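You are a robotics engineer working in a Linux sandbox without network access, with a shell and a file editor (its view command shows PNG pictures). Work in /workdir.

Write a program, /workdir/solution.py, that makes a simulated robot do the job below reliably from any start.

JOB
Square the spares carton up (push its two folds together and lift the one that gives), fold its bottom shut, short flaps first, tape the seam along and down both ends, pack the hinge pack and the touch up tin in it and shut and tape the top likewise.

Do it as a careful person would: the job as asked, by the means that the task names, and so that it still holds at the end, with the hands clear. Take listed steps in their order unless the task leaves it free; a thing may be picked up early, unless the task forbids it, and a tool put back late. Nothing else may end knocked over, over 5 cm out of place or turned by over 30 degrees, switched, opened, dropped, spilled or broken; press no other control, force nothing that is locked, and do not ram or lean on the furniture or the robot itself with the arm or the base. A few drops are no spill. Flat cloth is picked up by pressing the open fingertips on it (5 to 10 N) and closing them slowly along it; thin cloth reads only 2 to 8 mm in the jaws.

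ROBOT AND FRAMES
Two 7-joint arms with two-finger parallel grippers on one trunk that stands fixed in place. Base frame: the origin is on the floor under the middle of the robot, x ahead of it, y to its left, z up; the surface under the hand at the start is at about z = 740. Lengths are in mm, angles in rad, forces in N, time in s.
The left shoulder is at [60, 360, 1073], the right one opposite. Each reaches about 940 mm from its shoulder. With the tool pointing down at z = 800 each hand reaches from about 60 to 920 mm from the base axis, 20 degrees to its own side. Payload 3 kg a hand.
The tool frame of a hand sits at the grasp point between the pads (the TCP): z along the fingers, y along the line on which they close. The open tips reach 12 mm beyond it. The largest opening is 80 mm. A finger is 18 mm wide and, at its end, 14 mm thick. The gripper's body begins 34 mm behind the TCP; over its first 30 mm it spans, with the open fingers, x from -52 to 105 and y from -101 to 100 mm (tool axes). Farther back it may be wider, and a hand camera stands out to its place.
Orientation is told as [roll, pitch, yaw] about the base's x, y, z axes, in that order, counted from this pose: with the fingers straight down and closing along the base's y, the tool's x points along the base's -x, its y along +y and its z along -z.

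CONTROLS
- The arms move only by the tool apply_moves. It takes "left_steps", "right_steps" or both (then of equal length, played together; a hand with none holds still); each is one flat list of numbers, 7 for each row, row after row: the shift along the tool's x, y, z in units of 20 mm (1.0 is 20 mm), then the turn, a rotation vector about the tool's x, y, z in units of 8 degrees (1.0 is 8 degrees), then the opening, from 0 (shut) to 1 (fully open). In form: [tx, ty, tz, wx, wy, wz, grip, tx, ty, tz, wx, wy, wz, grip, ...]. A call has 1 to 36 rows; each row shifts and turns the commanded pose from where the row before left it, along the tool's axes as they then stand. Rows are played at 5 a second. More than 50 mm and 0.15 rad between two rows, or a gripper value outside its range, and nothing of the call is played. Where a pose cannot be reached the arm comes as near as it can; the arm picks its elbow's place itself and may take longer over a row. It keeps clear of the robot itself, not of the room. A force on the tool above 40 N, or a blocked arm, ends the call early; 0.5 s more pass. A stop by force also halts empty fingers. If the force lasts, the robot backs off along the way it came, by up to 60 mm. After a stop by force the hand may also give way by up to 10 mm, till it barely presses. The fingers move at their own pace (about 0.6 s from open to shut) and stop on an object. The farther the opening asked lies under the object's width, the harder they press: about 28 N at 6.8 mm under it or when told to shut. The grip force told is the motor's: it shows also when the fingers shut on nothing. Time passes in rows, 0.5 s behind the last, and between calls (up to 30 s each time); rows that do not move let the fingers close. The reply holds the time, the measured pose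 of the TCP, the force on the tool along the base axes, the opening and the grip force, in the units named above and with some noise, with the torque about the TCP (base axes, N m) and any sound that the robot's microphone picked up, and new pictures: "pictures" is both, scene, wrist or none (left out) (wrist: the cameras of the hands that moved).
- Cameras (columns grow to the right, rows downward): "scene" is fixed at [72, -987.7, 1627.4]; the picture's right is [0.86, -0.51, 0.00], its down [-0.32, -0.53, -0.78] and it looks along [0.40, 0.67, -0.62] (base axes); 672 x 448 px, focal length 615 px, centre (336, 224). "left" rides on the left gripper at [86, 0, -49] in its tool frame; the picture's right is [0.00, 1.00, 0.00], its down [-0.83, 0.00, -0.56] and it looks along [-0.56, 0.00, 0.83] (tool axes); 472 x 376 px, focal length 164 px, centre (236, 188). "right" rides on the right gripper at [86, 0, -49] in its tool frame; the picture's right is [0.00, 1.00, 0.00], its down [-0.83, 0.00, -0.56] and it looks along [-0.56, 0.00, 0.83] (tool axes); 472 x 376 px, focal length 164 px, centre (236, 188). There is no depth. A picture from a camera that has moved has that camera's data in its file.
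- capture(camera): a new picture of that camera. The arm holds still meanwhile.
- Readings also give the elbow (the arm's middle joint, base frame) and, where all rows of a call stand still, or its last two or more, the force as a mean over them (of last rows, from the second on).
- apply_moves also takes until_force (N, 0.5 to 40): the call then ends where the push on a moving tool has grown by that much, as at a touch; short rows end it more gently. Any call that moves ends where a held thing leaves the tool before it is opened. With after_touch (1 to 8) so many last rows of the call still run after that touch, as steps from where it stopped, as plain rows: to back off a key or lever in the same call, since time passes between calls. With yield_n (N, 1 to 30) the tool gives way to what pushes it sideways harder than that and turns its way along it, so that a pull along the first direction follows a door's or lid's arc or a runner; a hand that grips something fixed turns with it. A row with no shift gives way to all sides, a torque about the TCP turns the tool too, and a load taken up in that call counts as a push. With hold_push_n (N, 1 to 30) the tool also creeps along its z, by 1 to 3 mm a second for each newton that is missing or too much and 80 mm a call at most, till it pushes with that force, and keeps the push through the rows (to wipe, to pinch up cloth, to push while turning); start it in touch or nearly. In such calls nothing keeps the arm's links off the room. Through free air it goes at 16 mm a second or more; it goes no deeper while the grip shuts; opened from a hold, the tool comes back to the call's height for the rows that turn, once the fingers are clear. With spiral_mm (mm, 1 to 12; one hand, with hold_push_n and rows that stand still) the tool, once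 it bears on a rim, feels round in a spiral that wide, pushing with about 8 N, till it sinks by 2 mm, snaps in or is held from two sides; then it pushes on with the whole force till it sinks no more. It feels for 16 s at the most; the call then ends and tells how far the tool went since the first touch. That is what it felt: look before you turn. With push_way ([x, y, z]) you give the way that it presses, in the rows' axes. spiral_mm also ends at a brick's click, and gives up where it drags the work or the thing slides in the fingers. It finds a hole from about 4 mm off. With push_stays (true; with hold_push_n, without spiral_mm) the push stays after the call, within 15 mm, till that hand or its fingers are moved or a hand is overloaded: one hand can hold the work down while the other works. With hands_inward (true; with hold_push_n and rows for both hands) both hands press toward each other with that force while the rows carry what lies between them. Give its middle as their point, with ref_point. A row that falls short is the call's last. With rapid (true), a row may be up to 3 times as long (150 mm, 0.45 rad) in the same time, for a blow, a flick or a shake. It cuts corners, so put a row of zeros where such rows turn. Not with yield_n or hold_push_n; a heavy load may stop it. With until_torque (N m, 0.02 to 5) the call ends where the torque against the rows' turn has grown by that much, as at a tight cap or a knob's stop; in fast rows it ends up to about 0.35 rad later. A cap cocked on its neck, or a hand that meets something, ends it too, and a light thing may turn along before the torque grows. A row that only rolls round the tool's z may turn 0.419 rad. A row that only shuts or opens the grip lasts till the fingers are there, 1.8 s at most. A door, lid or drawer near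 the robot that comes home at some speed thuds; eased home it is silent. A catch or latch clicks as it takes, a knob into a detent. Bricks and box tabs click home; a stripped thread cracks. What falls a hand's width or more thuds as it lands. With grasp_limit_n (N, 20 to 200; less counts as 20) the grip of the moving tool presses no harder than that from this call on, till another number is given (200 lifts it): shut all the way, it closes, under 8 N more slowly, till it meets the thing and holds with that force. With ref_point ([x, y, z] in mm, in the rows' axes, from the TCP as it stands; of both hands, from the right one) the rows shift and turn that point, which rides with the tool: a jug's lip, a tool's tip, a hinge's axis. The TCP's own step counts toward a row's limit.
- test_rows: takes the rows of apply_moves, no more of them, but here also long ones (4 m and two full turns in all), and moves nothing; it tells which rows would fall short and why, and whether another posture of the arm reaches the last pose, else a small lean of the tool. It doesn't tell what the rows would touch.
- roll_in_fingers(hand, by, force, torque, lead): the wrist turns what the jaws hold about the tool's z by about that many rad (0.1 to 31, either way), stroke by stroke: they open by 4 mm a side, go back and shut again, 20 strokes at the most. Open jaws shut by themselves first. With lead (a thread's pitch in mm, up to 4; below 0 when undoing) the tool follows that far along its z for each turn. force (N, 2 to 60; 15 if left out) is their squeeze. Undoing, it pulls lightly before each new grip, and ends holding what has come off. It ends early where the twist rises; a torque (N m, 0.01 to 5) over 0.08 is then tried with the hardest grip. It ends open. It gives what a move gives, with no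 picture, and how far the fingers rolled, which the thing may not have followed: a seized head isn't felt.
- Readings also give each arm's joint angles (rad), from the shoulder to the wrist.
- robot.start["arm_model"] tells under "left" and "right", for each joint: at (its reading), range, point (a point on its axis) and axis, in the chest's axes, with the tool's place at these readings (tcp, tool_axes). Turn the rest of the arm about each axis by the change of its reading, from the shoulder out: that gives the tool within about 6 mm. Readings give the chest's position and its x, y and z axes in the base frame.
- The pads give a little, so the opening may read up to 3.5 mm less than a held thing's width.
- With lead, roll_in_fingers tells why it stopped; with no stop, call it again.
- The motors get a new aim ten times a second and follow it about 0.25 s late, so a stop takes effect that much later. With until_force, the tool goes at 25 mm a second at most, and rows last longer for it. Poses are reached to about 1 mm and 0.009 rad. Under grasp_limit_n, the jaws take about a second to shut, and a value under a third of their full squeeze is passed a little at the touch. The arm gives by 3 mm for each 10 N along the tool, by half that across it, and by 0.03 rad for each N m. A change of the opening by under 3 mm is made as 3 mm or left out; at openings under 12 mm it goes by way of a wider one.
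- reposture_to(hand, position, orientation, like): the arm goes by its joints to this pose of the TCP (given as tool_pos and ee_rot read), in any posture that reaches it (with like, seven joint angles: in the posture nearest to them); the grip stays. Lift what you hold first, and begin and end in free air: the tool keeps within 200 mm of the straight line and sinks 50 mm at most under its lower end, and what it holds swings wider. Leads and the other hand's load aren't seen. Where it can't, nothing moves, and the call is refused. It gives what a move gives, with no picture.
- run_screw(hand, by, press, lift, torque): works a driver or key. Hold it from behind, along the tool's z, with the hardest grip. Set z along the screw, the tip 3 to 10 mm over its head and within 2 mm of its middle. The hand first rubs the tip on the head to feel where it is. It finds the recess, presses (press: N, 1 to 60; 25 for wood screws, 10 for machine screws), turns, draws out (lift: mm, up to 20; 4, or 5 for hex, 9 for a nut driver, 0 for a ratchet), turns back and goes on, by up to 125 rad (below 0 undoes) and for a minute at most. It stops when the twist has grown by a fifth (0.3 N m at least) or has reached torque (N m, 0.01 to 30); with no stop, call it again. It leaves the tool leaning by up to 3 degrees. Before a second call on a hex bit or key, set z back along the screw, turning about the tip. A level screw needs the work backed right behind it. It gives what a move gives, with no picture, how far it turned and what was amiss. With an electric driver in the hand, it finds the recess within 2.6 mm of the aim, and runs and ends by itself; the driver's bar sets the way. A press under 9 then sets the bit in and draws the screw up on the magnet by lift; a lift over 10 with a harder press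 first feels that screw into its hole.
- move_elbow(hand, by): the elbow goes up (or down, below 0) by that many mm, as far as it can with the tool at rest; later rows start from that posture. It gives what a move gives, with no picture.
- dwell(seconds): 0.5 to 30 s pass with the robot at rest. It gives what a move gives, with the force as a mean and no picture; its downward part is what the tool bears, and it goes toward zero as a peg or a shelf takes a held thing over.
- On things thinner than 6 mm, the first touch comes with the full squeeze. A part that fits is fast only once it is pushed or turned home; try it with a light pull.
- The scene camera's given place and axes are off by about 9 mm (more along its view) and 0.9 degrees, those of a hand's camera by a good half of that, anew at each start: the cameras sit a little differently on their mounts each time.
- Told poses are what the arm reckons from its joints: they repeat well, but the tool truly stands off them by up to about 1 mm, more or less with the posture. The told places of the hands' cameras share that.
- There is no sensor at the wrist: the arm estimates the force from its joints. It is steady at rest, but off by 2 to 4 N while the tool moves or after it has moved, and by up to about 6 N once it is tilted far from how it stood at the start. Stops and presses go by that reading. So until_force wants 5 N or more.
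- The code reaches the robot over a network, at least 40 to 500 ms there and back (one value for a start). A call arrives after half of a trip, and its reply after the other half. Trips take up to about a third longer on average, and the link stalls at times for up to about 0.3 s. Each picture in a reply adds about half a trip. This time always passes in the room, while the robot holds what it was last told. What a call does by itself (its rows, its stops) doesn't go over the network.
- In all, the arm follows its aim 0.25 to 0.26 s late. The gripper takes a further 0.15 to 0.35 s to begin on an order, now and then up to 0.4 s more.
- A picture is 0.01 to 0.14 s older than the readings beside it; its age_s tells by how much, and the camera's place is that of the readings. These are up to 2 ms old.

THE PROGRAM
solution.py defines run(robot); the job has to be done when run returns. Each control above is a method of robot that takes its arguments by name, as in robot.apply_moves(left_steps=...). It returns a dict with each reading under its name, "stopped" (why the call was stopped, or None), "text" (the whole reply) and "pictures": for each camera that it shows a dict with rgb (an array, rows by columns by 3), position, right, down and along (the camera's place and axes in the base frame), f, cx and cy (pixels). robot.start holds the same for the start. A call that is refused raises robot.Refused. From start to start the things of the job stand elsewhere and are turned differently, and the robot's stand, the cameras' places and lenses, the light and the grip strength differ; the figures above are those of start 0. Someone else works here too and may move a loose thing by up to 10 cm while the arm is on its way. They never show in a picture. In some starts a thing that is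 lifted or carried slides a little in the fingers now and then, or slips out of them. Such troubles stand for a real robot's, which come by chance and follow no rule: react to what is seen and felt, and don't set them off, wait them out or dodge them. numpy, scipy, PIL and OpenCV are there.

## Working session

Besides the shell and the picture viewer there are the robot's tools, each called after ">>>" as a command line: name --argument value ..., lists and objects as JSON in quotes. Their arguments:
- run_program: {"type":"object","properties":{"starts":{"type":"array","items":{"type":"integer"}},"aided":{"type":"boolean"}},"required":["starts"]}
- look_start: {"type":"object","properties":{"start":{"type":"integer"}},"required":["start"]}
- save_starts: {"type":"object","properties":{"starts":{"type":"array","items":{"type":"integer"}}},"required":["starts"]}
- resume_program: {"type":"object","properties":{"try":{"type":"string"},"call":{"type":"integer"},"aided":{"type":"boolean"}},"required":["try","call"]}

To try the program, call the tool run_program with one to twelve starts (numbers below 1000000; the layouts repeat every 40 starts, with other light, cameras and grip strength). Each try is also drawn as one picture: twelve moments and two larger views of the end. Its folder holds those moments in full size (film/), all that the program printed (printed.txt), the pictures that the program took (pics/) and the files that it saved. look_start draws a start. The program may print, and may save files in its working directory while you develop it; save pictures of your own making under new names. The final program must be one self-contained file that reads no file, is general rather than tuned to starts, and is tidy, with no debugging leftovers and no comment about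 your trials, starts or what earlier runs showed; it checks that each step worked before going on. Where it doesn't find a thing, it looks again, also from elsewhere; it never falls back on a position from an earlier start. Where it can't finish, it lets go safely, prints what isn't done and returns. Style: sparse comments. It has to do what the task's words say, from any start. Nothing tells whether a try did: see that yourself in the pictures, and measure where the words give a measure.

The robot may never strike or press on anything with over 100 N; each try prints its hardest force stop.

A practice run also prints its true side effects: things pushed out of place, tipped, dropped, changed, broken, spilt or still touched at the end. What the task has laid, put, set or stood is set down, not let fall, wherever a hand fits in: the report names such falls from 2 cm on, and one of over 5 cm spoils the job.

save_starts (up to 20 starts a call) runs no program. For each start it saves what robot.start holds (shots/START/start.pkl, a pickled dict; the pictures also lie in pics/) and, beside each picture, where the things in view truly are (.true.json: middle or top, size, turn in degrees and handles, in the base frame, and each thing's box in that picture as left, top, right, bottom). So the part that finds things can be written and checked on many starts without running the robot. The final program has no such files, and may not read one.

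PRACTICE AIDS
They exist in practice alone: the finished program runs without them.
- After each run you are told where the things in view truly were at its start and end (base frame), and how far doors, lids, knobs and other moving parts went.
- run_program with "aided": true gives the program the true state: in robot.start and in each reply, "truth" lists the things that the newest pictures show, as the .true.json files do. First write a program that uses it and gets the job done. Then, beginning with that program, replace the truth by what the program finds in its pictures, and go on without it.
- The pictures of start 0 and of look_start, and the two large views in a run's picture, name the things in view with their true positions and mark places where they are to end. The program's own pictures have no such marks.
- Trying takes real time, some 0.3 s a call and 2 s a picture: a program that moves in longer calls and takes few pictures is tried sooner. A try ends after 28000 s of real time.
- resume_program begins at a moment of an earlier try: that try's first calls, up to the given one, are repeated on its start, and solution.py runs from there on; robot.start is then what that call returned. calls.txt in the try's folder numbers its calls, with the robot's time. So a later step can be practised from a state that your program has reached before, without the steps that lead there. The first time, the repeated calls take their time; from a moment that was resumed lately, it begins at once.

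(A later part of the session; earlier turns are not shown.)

View /workdir/runs/051_start17/film.png

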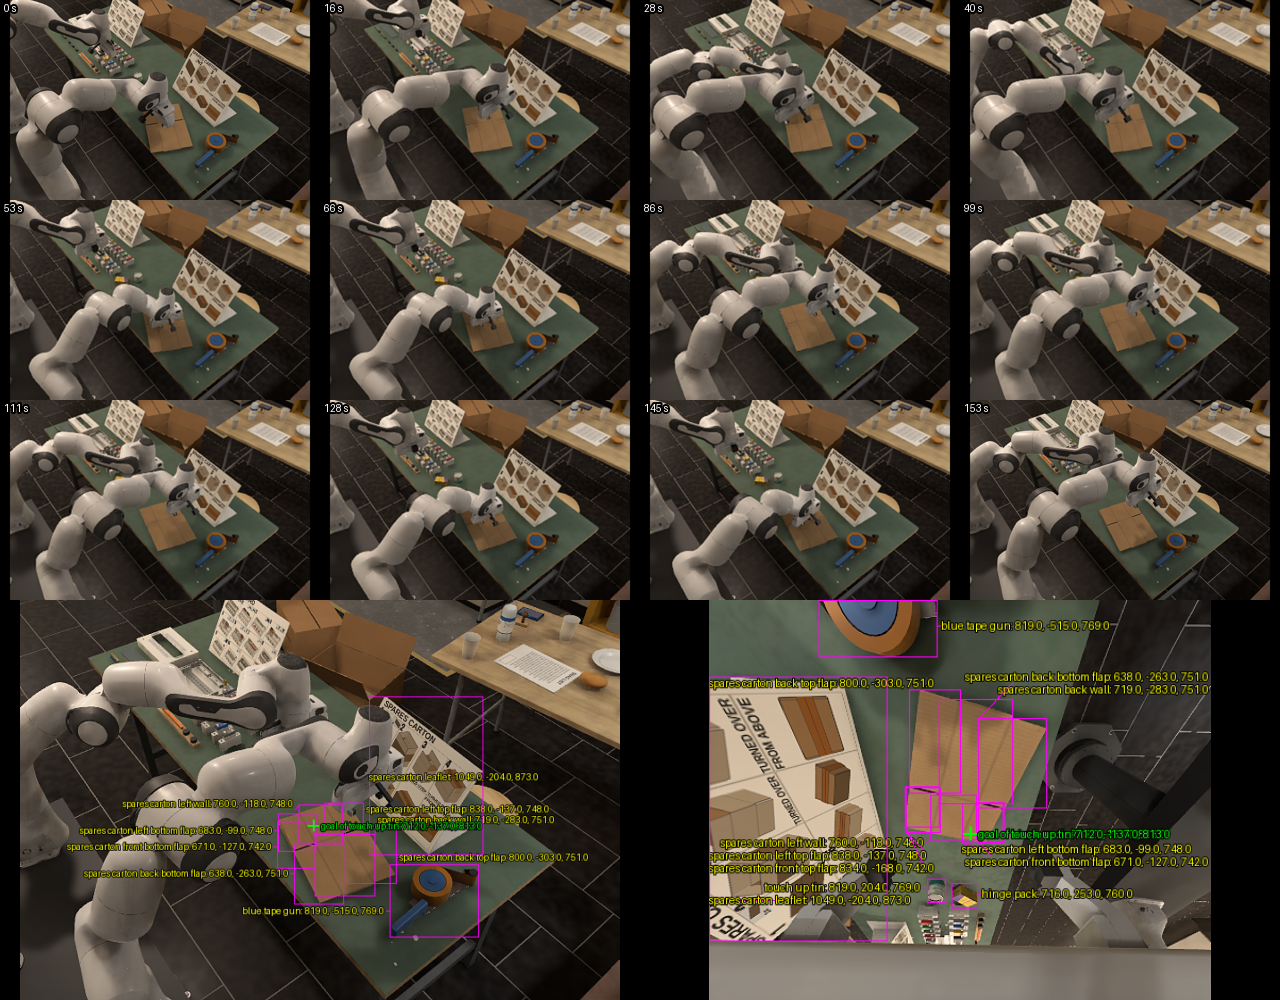

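```bash
cd /workdir; ls; wc -l src/*.py
```

```text
dev
keep
pics
runs
shots
solution.py
src
start0
v
   63 src/a_base.py
   85 src/b_shapes.py
  276 src/c_eyes.py
  157 src/d_arms.py
   73 src/e_site.py
  650 src/f_job.py
 1304 total
```

```bash
cd /workdir; cat src/a_base.py src/b_shapes.py
```

```text
"""Squares up the spares carton, tapes its bottom, packs it and tapes its top.

Lengths are in mm and angles in degrees, in the base frame unless said otherwise.
"""
import collections
import contextlib
import copy
import functools
import itertools
import re

import cv2
import numpy as np
from scipy.spatial.transform import Rotation

TABLE = 740.0
HANDS = ("left", "right")
X, Y, Z = np.eye(3)
DOWN = np.diag([-1.0, 1.0, -1.0])


class Trouble(Exception):
    """A step did not work."""


class Blocked(Trouble):
    """A hand could not go where it was sent."""


def vec(*values):
    return np.array(values, float)


def sin(angle):
    return np.sin(np.radians(angle))


def cos(angle):
    return np.cos(np.radians(angle))


def rot(axis, angle):
    x, y, z = axis
    cross = np.array([[0, -z, y], [z, 0, -x], [-y, x, 0]])
    return np.eye(3) + sin(angle) * cross + (1 - cos(angle)) * cross @ cross


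def wrap(angle, period=360):
    return (angle + period / 2) % period - period / 2


def ramp(value, zero, one):
    return np.clip((value - zero) / (one - zero), 0, 1)


def block(xs, ys, zs):
    return np.array(list(itertools.product(xs, ys, zs)), float)


def drum(x, y, radius, zs):
    return np.array([(x + radius * cos(a), y + radius * sin(a), z) for a in range(0, 360, 15) for z in zs])


# ---------------------------------------------------------------- the things

class Thing:
    """Convex parts with a colour each, and the figures that place them on the table."""

    def __init__(self, name, parts=(), period=360, **rests):
        self.name, self.own_parts, self.period = name, parts, period
        self.rests = rests or {"base": np.eye(3)}
        self.rest = next(iter(self.rests))
        self.x = self.y = self.z = self.yaw = 0.0

    def at(self, x=0.0, y=0.0, z=0.0):
        return vec(self.x, self.y, TABLE + self.z) + rot(Z, self.yaw) @ vec(x, y, z)

    def parts(self):
        return self.own_parts

    def shape(self):
        parts = [(colour, corners @ self.rests[self.rest].T) for colour, corners in self.parts()]
        lowest = min(corners[:, 2].min() for _, corners in parts)
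        return [(colour, corners - lowest * Z) for colour, corners in parts]

    def size(self):
        return np.ptp(np.concatenate([corners for _, corners in self.shape()]), axis=0)

    def solids(self):
        turn, origin = rot(Z, self.yaw), self.at()
        return [(colour, corners @ turn.T + origin) for colour, corners in self.shape()]


class Carton(Thing):
    """Own axes: x along the long walls, y across them, z toward the bottom flaps."""

    LENGTH, WIDTH, CARD, FLAP = 200.0, 140.0, 3.5, 70.0
    SHORT_HINGE, LONG_HINGE = 44.0, 48.0
    FLAT, SQUARED = 18, 55

    def __init__(self):
        super().__init__("spares carton", period=180, side=rot(X, 90), top=np.eye(3), end=rot(Y, 90), bottom=rot(Y, 180))
        self.corner = 2.0
        self.bottom_short = self.bottom_long = self.top_short = self.top_long = 0.0
        self.long_skew = 0.0
        self.creased = self.taped = ()

    def parts(self):
        along = vec(self.LENGTH / 2, 0, 0)
        across = self.WIDTH / 2 * vec(cos(self.corner), sin(self.corner), 0)
        panels = []
        for middle, half, skew in ((-across, along, 1), (along, across, 0), (across, -along, -1), (-along, -across, 0)):
            size = np.linalg.norm(half)
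            axes = np.array([half / size, np.cross(half / size, Z), Z])
            hinge = self.LONG_HINGE if skew else self.SHORT_HINGE
            folds = (self.bottom_long, self.top_long) if skew else (self.bottom_short, self.top_short)
            panels.append(middle + block((-size, size), (0, self.CARD), (-hinge, hinge)) @ axes)
            flap = block((3 - size, size - 3), (-self.CARD / 2, self.CARD / 2), (0, self.FLAP))
            for end, fold in zip((1, -1), folds):
                fold += skew * self.long_skew * (end * self.rests[self.rest][2, 2] > 0.5)
                folded = flap @ rot(X, fold).T + vec(0, self.CARD / 2, hinge)
                panels.append(middle + folded * vec(1, 1, end) @ axes)
        return [("card", panel) for panel in panels]

    def middle(self):
        return self.at(z=-min((corners @ self.rests[self.rest][2]).min() for _, corners in self.parts()))

    def holds(self, thing):
        along, across, _ = rot(Z, -self.yaw) @ (thing.at() - self.at())
        return self.rest == "bottom" and abs(along) < self.LENGTH / 2 and abs(across) < self.WIDTH / 2


def hinge_pack():
    return Thing("hinge pack", [("pack", block((-24.7, 24.7), (-44.5, 44.5), (-19.25, 19.25)))], period=180,
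                 base=np.eye(3), side=rot(Y, 90))


def touch_up_tin():
    return Thing("touch up tin", [("tin", drum(0, 0, 28, (-28, 28)))], period=180, base=np.eye(3), side=rot(Y, 90))


def tape_gun():
    nose = np.r_[drum(235, -33.5, 12, (0, 58)), block((168, 174), (60, 66), (0, 54)), block((50, 130), (-30, -16), [0])]
    return Thing("tape gun", [("blue", block((-59, 71), (-10.8, 10.8), (15, 43))),
                              ("blue", drum(130.4, 26.6, 38, (53.5, 54.5))),
                              ("orange", drum(130.4, 26.6, 54, (4.5, 53.5))), (None, nose)])
```

```bash
cd /workdir; cat src/d_arms.py src/e_site.py
```

```text
# ---------------------------------------------------------------- moving

SHOULDERS = {"left": vec(60, 360, 1073), "right": vec(60, -360, 1073)}
REACH, WRIST = 780, 210


def pointing_down(yaw):
    return rot(Z, yaw) @ DOWN


def inward(tilt):
    """A hand on the +y side, its fingers leaning from straight down toward -y, its camera on the outside."""
    return rot(X, -tilt) @ pointing_down(-90)


def tip_at(point, axes, opening, tip=(0, 0, 0)):
    """The waypoint that brings tip, given in the tool's frame, to point."""
    return point - axes @ vec(*tip), axes, opening


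def placed(origin, yaw, waypoint):
    point, axes, opening = waypoint
    return origin + rot(Z, yaw) @ point, rot(Z, yaw) @ axes, opening


def from_shoulder(hand, point):
    outward = (point - SHOULDERS[hand]) * (1, 1, 0)
    return np.linalg.norm(outward), outward / np.linalg.norm(outward)


def within_reach(hand, point):
    """The nearest point that a hand which points down gets to."""
    distance, outward = from_shoulder(hand, point)
    return point - outward * max(0, distance - REACH)


def leaning_out(hand, point, axes):
    """Leans the fingers outward as far as it takes to reach the point, mostly about the line on which they close."""
    distance, outward = from_shoulder(hand, point)
    lean = np.interp(distance - REACH, (5, 46, 75, 96, 110), (0, 10, 20, 30, 40))
    hinge = axes.T @ np.cross(outward, Z)
    favoured = hinge * (1, 4, 0)
    return axes @ Rotation.from_rotvec(lean * favoured / (hinge @ favoured), degrees=True).as_matrix()


class Arms:
    """Moves the hands through waypoints, each a position, the tool's axes and an opening."""

    def __init__(self, robot):
        self.robot, self.reply = robot, robot.start
        self.aim = {hand: (*self.pose(hand), 1.0) for hand in HANDS}
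        self.heard, self.trail = [], []

    def pose(self, hand):
        axes = Rotation.from_euler("xyz", self.reply[hand + "_ee_rot"]).as_matrix() @ DOWN
        return vec(*self.reply[hand + "_tool_pos"]), axes

    def force(self, hand):
        return vec(*self.reply[hand + "_wrist_force"])

    def width(self, hand):
        return self.reply[hand + "_gripper_width"]

    def holding(self, hand):
        return self.aim[hand][2] == 0 and self.width(hand) > 1.2 and self.reply[hand + "_grasp_force"] > 5

    def solids(self, hand):
        point, axes = self.pose(hand)
        half = self.width(hand) / 2
        finger = np.r_[block((-12, 12), (half - 5, half + 18), [15]), block((-14, 14), (half + 8, half + 50), [-34])]
        body = block((-30, 26), (-101, 101), (-80, -31))
        return [corners @ axes.T + point for corners in (finger, finger * (1, -1, 1), body)]

    def rows(self, paths, step, turn):
        aim = dict(self.aim)
        for waypoints in zip(*paths.values()):
            goals = dict(zip(paths, waypoints))
            shift = {hand: goals[hand][0] - aim[hand][0] for hand in goals}
            spin = {hand: Rotation.from_matrix(aim[hand][1].T @ goals[hand][1]).as_rotvec() for hand in goals}
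            count = int(max(max(np.linalg.norm(shift[hand]) / step, np.degrees(np.linalg.norm(spin[hand])) / turn)
                            for hand in goals) - 1e-6) + 1
            for _ in range(count):
                row = {}
                for hand, (_, _, opening) in goals.items():
                    point, axes, _ = aim[hand]
                    row[hand] = [*(axes.T @ shift[hand] / count / 20), *(np.degrees(spin[hand]) / count / 8), opening]
                    turned = axes @ Rotation.from_rotvec(spin[hand] / count).as_matrix()
                    aim[hand] = point + shift[hand] / count, turned, opening
                yield row, dict(aim)

    def settle(self, hands):
        self.aim = {**self.aim, **{hand: (*self.pose(hand), self.aim[hand][2]) for hand in hands}}

    def move(self, left=None, right=None, step=40.0, turn=7.5, slack=12.0, pictures="none", **options):
        """Returns False if it ended at a touch that was asked for. A pose may be missed by slack."""
        paths = {hand: path for hand, path in zip(HANDS, (left, right)) if path}
        rows, restarts = list(self.rows(paths, step, turn)), 0
        while rows:
            steps = {hand + "_steps": [float(value) for row, _ in rows[:36] for value in row[hand]] for hand in paths}
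            self.reply = self.robot.apply_moves(**steps, **options, pictures="none" if rows[36:] else pictures)
            text, stop = self.reply["text"], self.reply["stopped"] or ""
            self.heard += re.findall(r"\w+", " ".join(re.findall(r"heard: (.*)", text)))
            ended = [int(row) for row in re.findall(r"(?:stopped in|out of reach.*?) rows? (\d+)", text)]
            played = min(len(rows), 36, *ended)
            self.trail += [self.aim] + [aim for _, aim in rows[:played - 1]]
            self.aim, rows = rows[played - 1][1], rows[played:]
            short = max(np.linalg.norm(self.pose(hand)[0] - self.aim[hand][0]) for hand in paths)
            if stop or ended:
                restarts += 1
                ahead = [self.aim] * bool(stop) + [aim for _, aim in rows]
                self.settle(HANDS if "force" in stop else [hand for hand in paths if stop or hand + " hand" in text])
                rows = list(self.rows({hand: [aim[hand] for aim in ahead] for hand in paths}, 40, 7.5))
            if any(self.aim[hand][2] == 0 and not self.holding(hand) for hand in HANDS):
                raise Trouble("the hand is empty")
            if "as much as was asked" in stop:
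                return False
            if stop and "left the tool" not in stop:
                raise Blocked(stop)
            if restarts > 8 or (ended and not stop and short > slack):
                raise Blocked("a pose is out of reach")
        return True

    def retrace(self):
        """Goes back the way the hands came, which also undoes a grasp."""
        self.move(**{hand: [aim[hand] for aim in self.trail[::-1]] for hand in HANDS}, slack=np.inf)

    def back_off(self, hands):
        """Lets go, draws the fingers back along their length and lifts the hands."""
        paths = {}
        for hand in hands:
            point, axes, opening = self.aim[hand]
            behind = point - 60 * axes[:, 2] * (point[2] < TABLE + 270)
            above = behind + Z * np.clip(TABLE + 300 - behind[2], 0, 200)
            paths[hand] = [(place, axes, opening or 0.85) for place in (point, point, point, point, behind, above)]
        self.move(**paths, step=15, slack=np.inf)

    def look_from(self, **waypoints):
        self.move(**{hand: [waypoint] * 2 for hand, waypoint in waypoints.items()}, slack=np.inf, pictures="wrist")
        self.settle(waypoints)
        return {hand: self.reply["pictures"][hand] for hand in waypoints}

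    def shift(self, step=40.0, **moves):
        shifts = {hand: moves.pop(hand) for hand in HANDS if hand in moves}
        paths = {hand: [(self.aim[hand][0] + by, *self.aim[hand][1:])] for hand, by in shifts.items()}
        return self.move(step=step, **paths, **moves)

    def grip(self, hand, opening, **options):
        self.move(**{hand: [(*self.aim[hand][:2], opening)]}, **options)
        if opening:
            self.trail.clear()

    def opposed(self, origin, yaw, path, **options):
        """The left hand follows path about origin, the right hand the same path half a turn round."""
        return self.move(left=[placed(origin, yaw, waypoint) for waypoint in path],
                         right=[placed(origin, yaw + 180, waypoint) for waypoint in path], **options)


# ---------------------------------------------------------------- room on the table

class Site:
    """Chooses where the carton is turned, squared and worked on, and where the contents wait."""

    FRONT = 510
    FINGERS = [block((-12, 12), (-58, 58), [0])]
    BODY = [block((-31, 31), (-101, 101), [0]), block((-109, 52), (-20, 20), [0])]

    def __init__(self, views, carton, gun, contents):
        plan = Plan(views)
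        solid = (plan.share("table", 2) < 0.3) & (plan.share("table", 12) < 0.3)
        solid &= ~Plan.covered([c for thing in (carton, *contents) for _, c in thing.solids()], 12)
        solid = cv2.morphologyEx(solid.astype(np.uint8), cv2.MORPH_OPEN, np.ones((3, 3), np.uint8)) > 0
        self.bare = ~solid & ~Plan.covered([corners for _, corners in gun.solids()])
        self.standing = ~self.bare & (Plan.POINTS[..., 0] > self.FRONT)
        self.tall = self.standing & (plan.share("table", 62) < 0.3)

        gun_side = max(corners[:, 1].max() for _, corners in gun.solids())
        self.bench = vec(595, max(-35, gun_side + 245), TABLE)
        self.squaring = vec(630, max(-100, gun_side + 295), TABLE)

        flat = block((-170, 170), (-118, 118), [0])
        turning = [flat @ rot(Z, -90 + share * wrap(carton.yaw + 90)).T for share in np.linspace(1, 0, 25)]
        sweep = cv2.dilate(Plan.stamp(turning), np.ones((7, 7), np.uint8)).astype(np.float32)
        cost = 20 * cv2.filter2D(self.standing.astype(np.float32), -1, sweep) + 1000 * (Plan.POINTS[..., 0] < 550)
        cost += Plan.distance(carton.at()) + 1.1 * Plan.distance(self.squaring)
        for hand, side in zip(HANDS, (1, -1)):
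            cost += 1000 * (Plan.distance(SHOULDERS[hand] - (55, 78 * side, 0)) > REACH - 30)
        self.pivot = Plan.POINTS[np.unravel_index(np.argmin(cost), cost.shape)]

        ways = [np.r_[turning[0] + carton.at(), turning[0] + self.pivot],
                np.r_[turning[-1] + self.pivot, turning[-1] + self.squaring]]
        self.needed = Plan.covered(ways + [corners + self.pivot for corners in turning], 15) | Plan.covered([
            self.squaring + block((-125, 125), (-250, 250), [0]), self.squaring + block((-40, 40), (-325, 325), [0]),
            self.bench + block((-300, 195), (-200, 200), [0]), self.bench + block((-55, 95), (-250, 250), [0])])

    def hand_room(self, yaw, neighbour, leaning):
        """How far a hand that points down at this yaw stays from other things, for each place."""
        low = self.standing | Plan.covered([corners for _, corners in neighbour.solids()])
        return np.minimum(cv2.erode(Plan.room(~low), Plan.stamp(self.FINGERS, yaw)),
                          cv2.erode(Plan.room(~(low if leaning else self.tall)), Plan.stamp(self.BODY, yaw)))

    def best_yaw(self, thing, neighbour):
        cell, leaning = tuple(np.round(Plan.cells(thing.at())).astype(int)[::-1]), self.far_off(thing)
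        return max(range(-40, 0, 15) if leaning else range(-160, 21, 15),
                   key=lambda yaw: min(self.hand_room(yaw, neighbour, leaning)[cell], 20) - abs(yaw + 70 - 45 * leaning) / 20)

    def in_the_way(self, thing):
        return (self.needed & Plan.covered([corners for _, corners in thing.solids()])).any()

    @staticmethod
    def far_off(thing):
        return from_shoulder("left", thing.at())[0] > REACH + 12

    def waiting_place(self, thing, neighbour, hold):
        """Where to set the thing aside, and the yaw of the hand there."""
        wrist = (hold[0] - WRIST * hold[1][:, 2]) * (1, 1, 0)
        other = Plan.covered([corners for _, corners in neighbour.solids()], 20)
        room = Plan.room(self.bare & ~self.needed & ~other)
        options = []
        for yaw in (-135, -90, -45, 0):
            own = cv2.erode(room, Plan.stamp([corners for _, corners in thing.shape()], yaw + 90))
            merit = np.minimum(own, self.hand_room(yaw, neighbour, self.far_off(thing)))
            merit = np.minimum(merit, 22) - Plan.distance(thing.at()) / 40
            stretch = np.maximum(Plan.distance(SHOULDERS["left"]), Plan.distance(SHOULDERS["left"] - rot(Z, yaw) @ wrist) + 15)
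            merit[(stretch > REACH) | (Plan.POINTS[..., 1] < self.bench[1])] = -np.inf
            cell = np.unravel_index(np.argmax(merit), merit.shape)
            options.append((merit[cell], yaw, Plan.POINTS[cell]))
        _, yaw, place = max(options, key=lambda option: option[0])
        return place, yaw
```

```bash
cd /workdir; cat src/c_eyes.py
```

```text
# ---------------------------------------------------------------- seeing

FOUND, SURE = 0.5, 0.75


def sample(image, points):
    flat = points.reshape(-1, 2).astype(np.float32)
    rows = -(-len(flat) // 1024)
    grid = np.resize(flat, (rows, 1024, 2))
    values = cv2.remap(image, grid, None, cv2.INTER_LINEAR)
    return values.reshape(rows * 1024, -1)[:len(flat)].reshape(points.shape[:-1] + image.shape[2:])


def chroma(rgb):
    logs = np.log(cv2.GaussianBlur(rgb, (0, 0), 0.8) + 6)
    return logs[..., 0] - logs[..., 1], logs[..., 1] - logs[..., 2]


def fill(image, points, value):
    hull = cv2.convexHull(np.round(np.clip(points, -4000, 4000) * 16).astype(np.int32))
    cv2.fillConvexPoly(image, hull, value, shift=4)


class Camera:
    """What is learnt about one hand's camera: how it sits, and the table's tint in it."""

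    SPREAD = {"dx": 3.0, "dy": 3.0, "dz": 5.0, "rx": 0.35, "ry": 0.35, "rz": 0.35}

    def __init__(self):
        self.dx = self.dy = self.dz = self.rx = self.ry = self.rz = 0.0
        self.tint = None


class View:
    def __init__(self, camera, picture, hand_solids):
        self.camera, self.rgb = camera, picture["rgb"].astype(np.float32)
        self.place = vec(*picture["position"])
        self.axes = np.array([picture["right"], picture["down"], picture["along"]])
        self.focus, self.centre = picture["f"], vec(picture["cx"], picture["cy"]) - 0.5
        self.clear = np.zeros(self.rgb.shape[:2], np.float32)
        self.clear[2:-2, 2:-2] = 1
        for corners in hand_solids:
            fill(self.clear, self.project(corners), 0)

    def project(self, points):
        c = self.camera
        rx, ry, rz = np.radians([c.rx, c.ry, c.rz])
        local = ((points - self.place) @ self.axes.T - (c.dx, c.dy, c.dz)) @ [[1, -rz, ry], [rz, 1, -rx], [-ry, rx, 1]]
        return self.centre + self.focus * local[..., :2] / np.maximum(local[..., 2:], 1)

    def colours(self):
        a, b = (channel - tint for channel, tint in zip(chroma(self.rgb), self.camera.tint))
        a = np.where(self.rgb[..., 0] > 245, np.maximum(a, 0.35 * ramp(b, 0, 0.08)), a)
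        warm = ramp(a, 0.12, 0.26)
        yellow = warm * ramp(b - a, 0.0, 0.12)
        purple = warm * ramp(b, -0.12, -0.24)
        table = ramp(np.hypot(a, 0.6 * b), 0.13, 0.06)
        card = warm * ramp(b, 0.0, 0.08) * ramp(b - a, 0.2, 0.08)
        blue = ramp(b, -0.14, -0.28) * ramp(a, 0.25, 0.1)
        colours = {"table": table, "card": card, "blue": blue, "pack": np.maximum(yellow, purple),
                   "orange": ramp(a, 0.2, 0.4) * ramp(b, 0.12, 0.28),
                   "tin": (1 - table) * ramp(a, 0.34, 0.26) * ramp(b, 0.1, 0.02) * ramp(b, -0.35, -0.25)}
        return {name: share.astype(np.float32) for name, share in colours.items()}

    def outline(self, solids):
        """Points on the outline: (corner, next corner, fraction, outward normal, part) of each."""
        pixels = [self.project(corners) for _, corners in solids]
        starts = np.cumsum([0] + [len(p) for p in pixels])
        rings = [start + cv2.convexHull(p.astype(np.float32), returnPoints=False)[:, 0]
                 for start, p in zip(starts, pixels)]
        pixels = np.concatenate(pixels)
        first, second = np.concatenate(rings), np.concatenate([np.roll(ring, -1) for ring in rings])
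        part = np.repeat(np.arange(len(rings)), [len(ring) for ring in rings])
        run = pixels[second] - pixels[first]
        length = np.linalg.norm(run, axis=1) + 1e-9
        normal = np.c_[run[:, 1], -run[:, 0]] / length[:, None]
        way = np.r_[0, np.cumsum(np.minimum(length, 400))]
        edge, fraction = np.divmod(np.interp(np.arange(1, way[-1], 3), way, np.arange(len(way))), 1)
        edge = edge.astype(int)
        outside = pixels[first[edge]] + fraction[:, None] * run[edge] + 0.3 * normal[edge]
        keep = np.ones(len(edge), bool)
        colour = np.array([str(name) for name, _ in solids])
        hides = (colour[part[edge], None] == colour) | (colour == "None")
        for probe in (outside, outside + 2.5 * normal[edge]):
            beyond = probe @ normal.T - (normal * pixels[first]).sum(1)
            within = np.maximum.reduceat(beyond, np.searchsorted(part, np.arange(len(rings))), axis=1) < 0
            keep &= ~(within & hides).any(1)
        keep &= (colour[part[edge]] != "None") & (sample(self.clear, outside) > 0.99)
        edge = edge[keep]
        return first[edge], second[edge], fraction[keep, None], normal[edge], colour[part[edge]]

    def edges(self, points, normal, colour, reach):
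        """How far along each normal the colour ends, and how plainly."""
        steps = np.arange(-reach - 3, reach + 4)
        lines = points[:, None] + steps[:, None] * normal[:, None]
        share = np.zeros(lines.shape[:2])
        for name in set(colour):
            share[colour == name] = sample(self.colours[name], lines[colour == name])
        share = share - 0.5 * sample(self.colours["table"], lines)
        windows = np.lib.stride_tricks.sliding_window_view
        drop = windows(share, 7, axis=1) @ vec(1, 1, 1, 0, -1, -1, -1) / 4.5
        drop *= windows(sample(self.clear, lines), 7, axis=1).min(2)
        best = np.argmax(drop * (1 - 0.3 * np.abs(steps[3:-3]) / reach), axis=1)
        offset, plain = steps[3:-3][best], ramp(drop[np.arange(len(best)), best], 0.25, 0.6)
        fine = np.linspace(-2.5, 2.5, 11)
        rgb = sample(self.rgb, points[:, None] + (offset[:, None] + fine)[..., None] * normal[:, None])
        span = rgb[:, 0] - rgb[:, -1]
        inner = np.einsum("nkc,nc->nk", rgb - rgb[:, -1:], span) / ((span ** 2).sum(1)[:, None] + 1)
        return offset - 2.75 + 0.5 * np.clip(inner, 0, 1).sum(1), plain


def fit(things, figures, views, reaches=(14, 8, 4, 2, 2)):
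    """Adjusts figures, as (owner, name, spread), till the outlines of things lie on those seen.

    Returns, for each thing, the share of its outline that was found in place.
    """
    def corners():
        return [np.concatenate([c for _, c in thing.solids()]) for thing in things]

    def misfit(points):
        return np.concatenate([((view.project(points[k][i]) * (1 - s) + view.project(points[k][j]) * s - found)
                                * normal).sum(1) for k, view, i, j, s, normal, found in matches])

    def assign(values):
        for (owner, name, _), value in zip(figures, values):
            setattr(owner, name, float(value))

    prior = values = vec(*[getattr(owner, name) for owner, name, _ in figures])
    stiffness = np.diag([1 / spread ** 2 for _, _, spread in figures])
    for reach in reaches:
        matches, plain, labels, points = [], [], [], corners()
        for k, thing in enumerate(things):
            solids = thing.solids()
            for view in views:
                i, j, s, normal, colour = view.outline(solids)
                if len(i):
                    pixels = view.project(points[k][i]) * (1 - s) + view.project(points[k][j]) * s
                    offset, plainness = view.edges(pixels, normal, colour, reach)
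                    matches.append((k, view, i, j, s, normal, pixels + offset[:, None] * normal))
                    plain.extend(plainness)
                    labels.extend(colour)
        if not matches:
            return [0.0] * len(things)
        error, slopes = misfit(points), []
        for step, (owner, _, _) in zip(0.1 * np.eye(len(values)), figures):
            assign(values + step)
            slopes.append((misfit(corners() if owner in things else points) - error) / 0.1)
        slopes, plain, labels = map(np.array, (slopes, plain, labels))
        change, rest = np.zeros(len(values)), error
        for scale in (reach, reach / 2, reach / 3, reach / 3):
            weighted = slopes * plain / (1 + (rest / scale) ** 2) ** 2
            change = -np.linalg.solve(weighted @ slopes.T + stiffness, weighted @ error + stiffness @ (values - prior))
            rest = error + change @ slopes
        values = values + change
        assign(values)
    good = (np.abs(rest) < 1.5) & (plain > 0.3)
    return [min(good[labels == colour].sum() / (5 + (labels == colour).sum()) for colour, _ in thing.shape() if colour)
            for thing in things]


class Plan:
    """Maps of the table as seen from above; rows run along x, columns along y."""

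    CELL = 5.0
    POINTS = np.dstack(np.meshgrid(np.arange(350, 1080, CELL), np.arange(-850, 700, CELL), [TABLE], indexing="ij"))

    def __init__(self, views):
        self.views = views

    def share(self, colour, height):
        total, count = 0.0, 0.1
        for view in self.views:
            pixels = view.project(self.POINTS + height * Z)
            total, count = total + sample(view.colours[colour] * view.clear, pixels), count + sample(view.clear, pixels)
        return total / count

    @classmethod
    def cells(cls, points):
        return (points - cls.POINTS[0, 0])[..., 1::-1] / cls.CELL

    @classmethod
    def covered(cls, solids, margin=0.0):
        image = np.zeros(cls.POINTS.shape[:2], np.uint8)
        for corners in solids:
            fill(image, cls.cells(corners), 1)
        return cls.room(image == 0) <= margin

    @classmethod
    def room(cls, free):
        """Distance to the nearest place that is not free; below zero inside of such places."""
        inside, outside = (cv2.distanceTransform(m.astype(np.uint8), cv2.DIST_L2, 5) for m in (free, ~free))
        return np.clip(inside - outside, -200, 200) * cls.CELL

    @classmethod
    def stamp(cls, solids, yaw=0.0):
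        image = np.zeros((101, 101), np.uint8)
        for corners in solids:
            fill(image, (corners @ rot(Z, yaw).T)[:, 1::-1] / cls.CELL + 50, 1)
        return image

    @classmethod
    def distance(cls, place):
        return np.linalg.norm((cls.POINTS - place)[..., :2], axis=2)

    def likely_places(self, thing, count=4):
        parts = [part for part in thing.shape() if part[0]]
        if len({colour for colour, _ in parts}) == 1:
            parts = [(parts[0][0], np.concatenate([corners for _, corners in parts]))]
        yaws = np.arange(0, thing.period, 7.5)
        scores = np.zeros((len(yaws),) + self.POINTS.shape[:2])
        for colour, corners in parts:
            height = 0.9 * corners[:, 2].max()
            own = self.share(colour, height)
            around = self.share("table", height) - own
            for score, yaw in zip(scores, yaws):
                foot = self.stamp([corners], yaw)
                rim = cv2.dilate(foot, np.ones((9, 9))) - foot
                score += cv2.filter2D(own, -1, foot / foot.sum()) + cv2.filter2D(around, -1, rim / rim.sum()) / 2
        for turned in itertools.islice(itertools.cycle((25, 360)), 2 * count):
            turn, row, column = np.unravel_index(np.argmax(scores), scores.shape)
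            place = self.POINTS[row, column]
            yield {"x": place[0], "y": place[1], "yaw": thing.yaw + wrap(yaws[turn] - thing.yaw, thing.period)}
            alike = np.abs(wrap(yaws - yaws[turn], thing.period)) < turned
            scores[alike[:, None, None] & (self.distance(place) < 40)] = -1


def pose_figures(thing, **others):
    return [(thing, name, spread) for name, spread in {"x": 50, "y": 50, "yaw": 20, **others}.items()]


def locate(thing, views, guesses=(), **others):
    """Fits the thing as it is expected, else as in the guesses, else wherever it might be. Returns how well it fits."""
    before, results = dict(vars(thing)), []

    def elsewhere():
        for guess in ({}, *guesses):
            vars(thing).update({**before, **guess})
            yield from [{**guess, **place} for place in Plan(views).likely_places(thing)]

    for trials in ([{}], guesses, elsewhere()):
        for trial in trials:
            vars(thing).update({**before, **trial})
            results.append((fit([thing], pose_figures(thing, **others), views)[0], dict(vars(thing))))
        quality, found = max(results, key=lambda result: result[0])
        if quality >= SURE:
            break
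    vars(thing).update(found if quality >= FOUND else before)
    return quality


def learn_tint(camera, views):
    spots = block(np.arange(480, 900, 8), np.arange(-500, 500, 8), [TABLE])
    tints = []
    for view in views:
        pixels = view.project(spots)
        tints.append(sample(np.dstack(chroma(view.rgb)), pixels)[sample(view.clear, pixels) > 0.99])
    tints = np.concatenate(tints)
    camera.tint = np.median(tints[tints[:, 0] < np.median(tints[:, 0])], axis=0)
    for _ in range(3):
        camera.tint = np.median(tints[np.linalg.norm(tints - camera.tint, axis=1) < 0.08], axis=0)


def slots_show(carton, views):
    """How dark the flat carton is where the slots between its upper flaps should be."""
    spots = np.array([[carton.at(-30 + aside, end * out, 11) for aside in (-14, -2, 0, 2, 14)]
                      for end in (1, -1) for out in range(56, 110, 6)])
    total = 0.0
    for view in views:
        pixels = view.project(spots)
        light = sample(view.rgb, pixels).sum(2) + 1
        dip = 1 - light[:, 1:4].min(1) / light[:, [0, 4]].min(1)
        total += dip @ (sample(view.clear * view.colours["card"], pixels)[:, [0, 4]].min(1))
    return total
```

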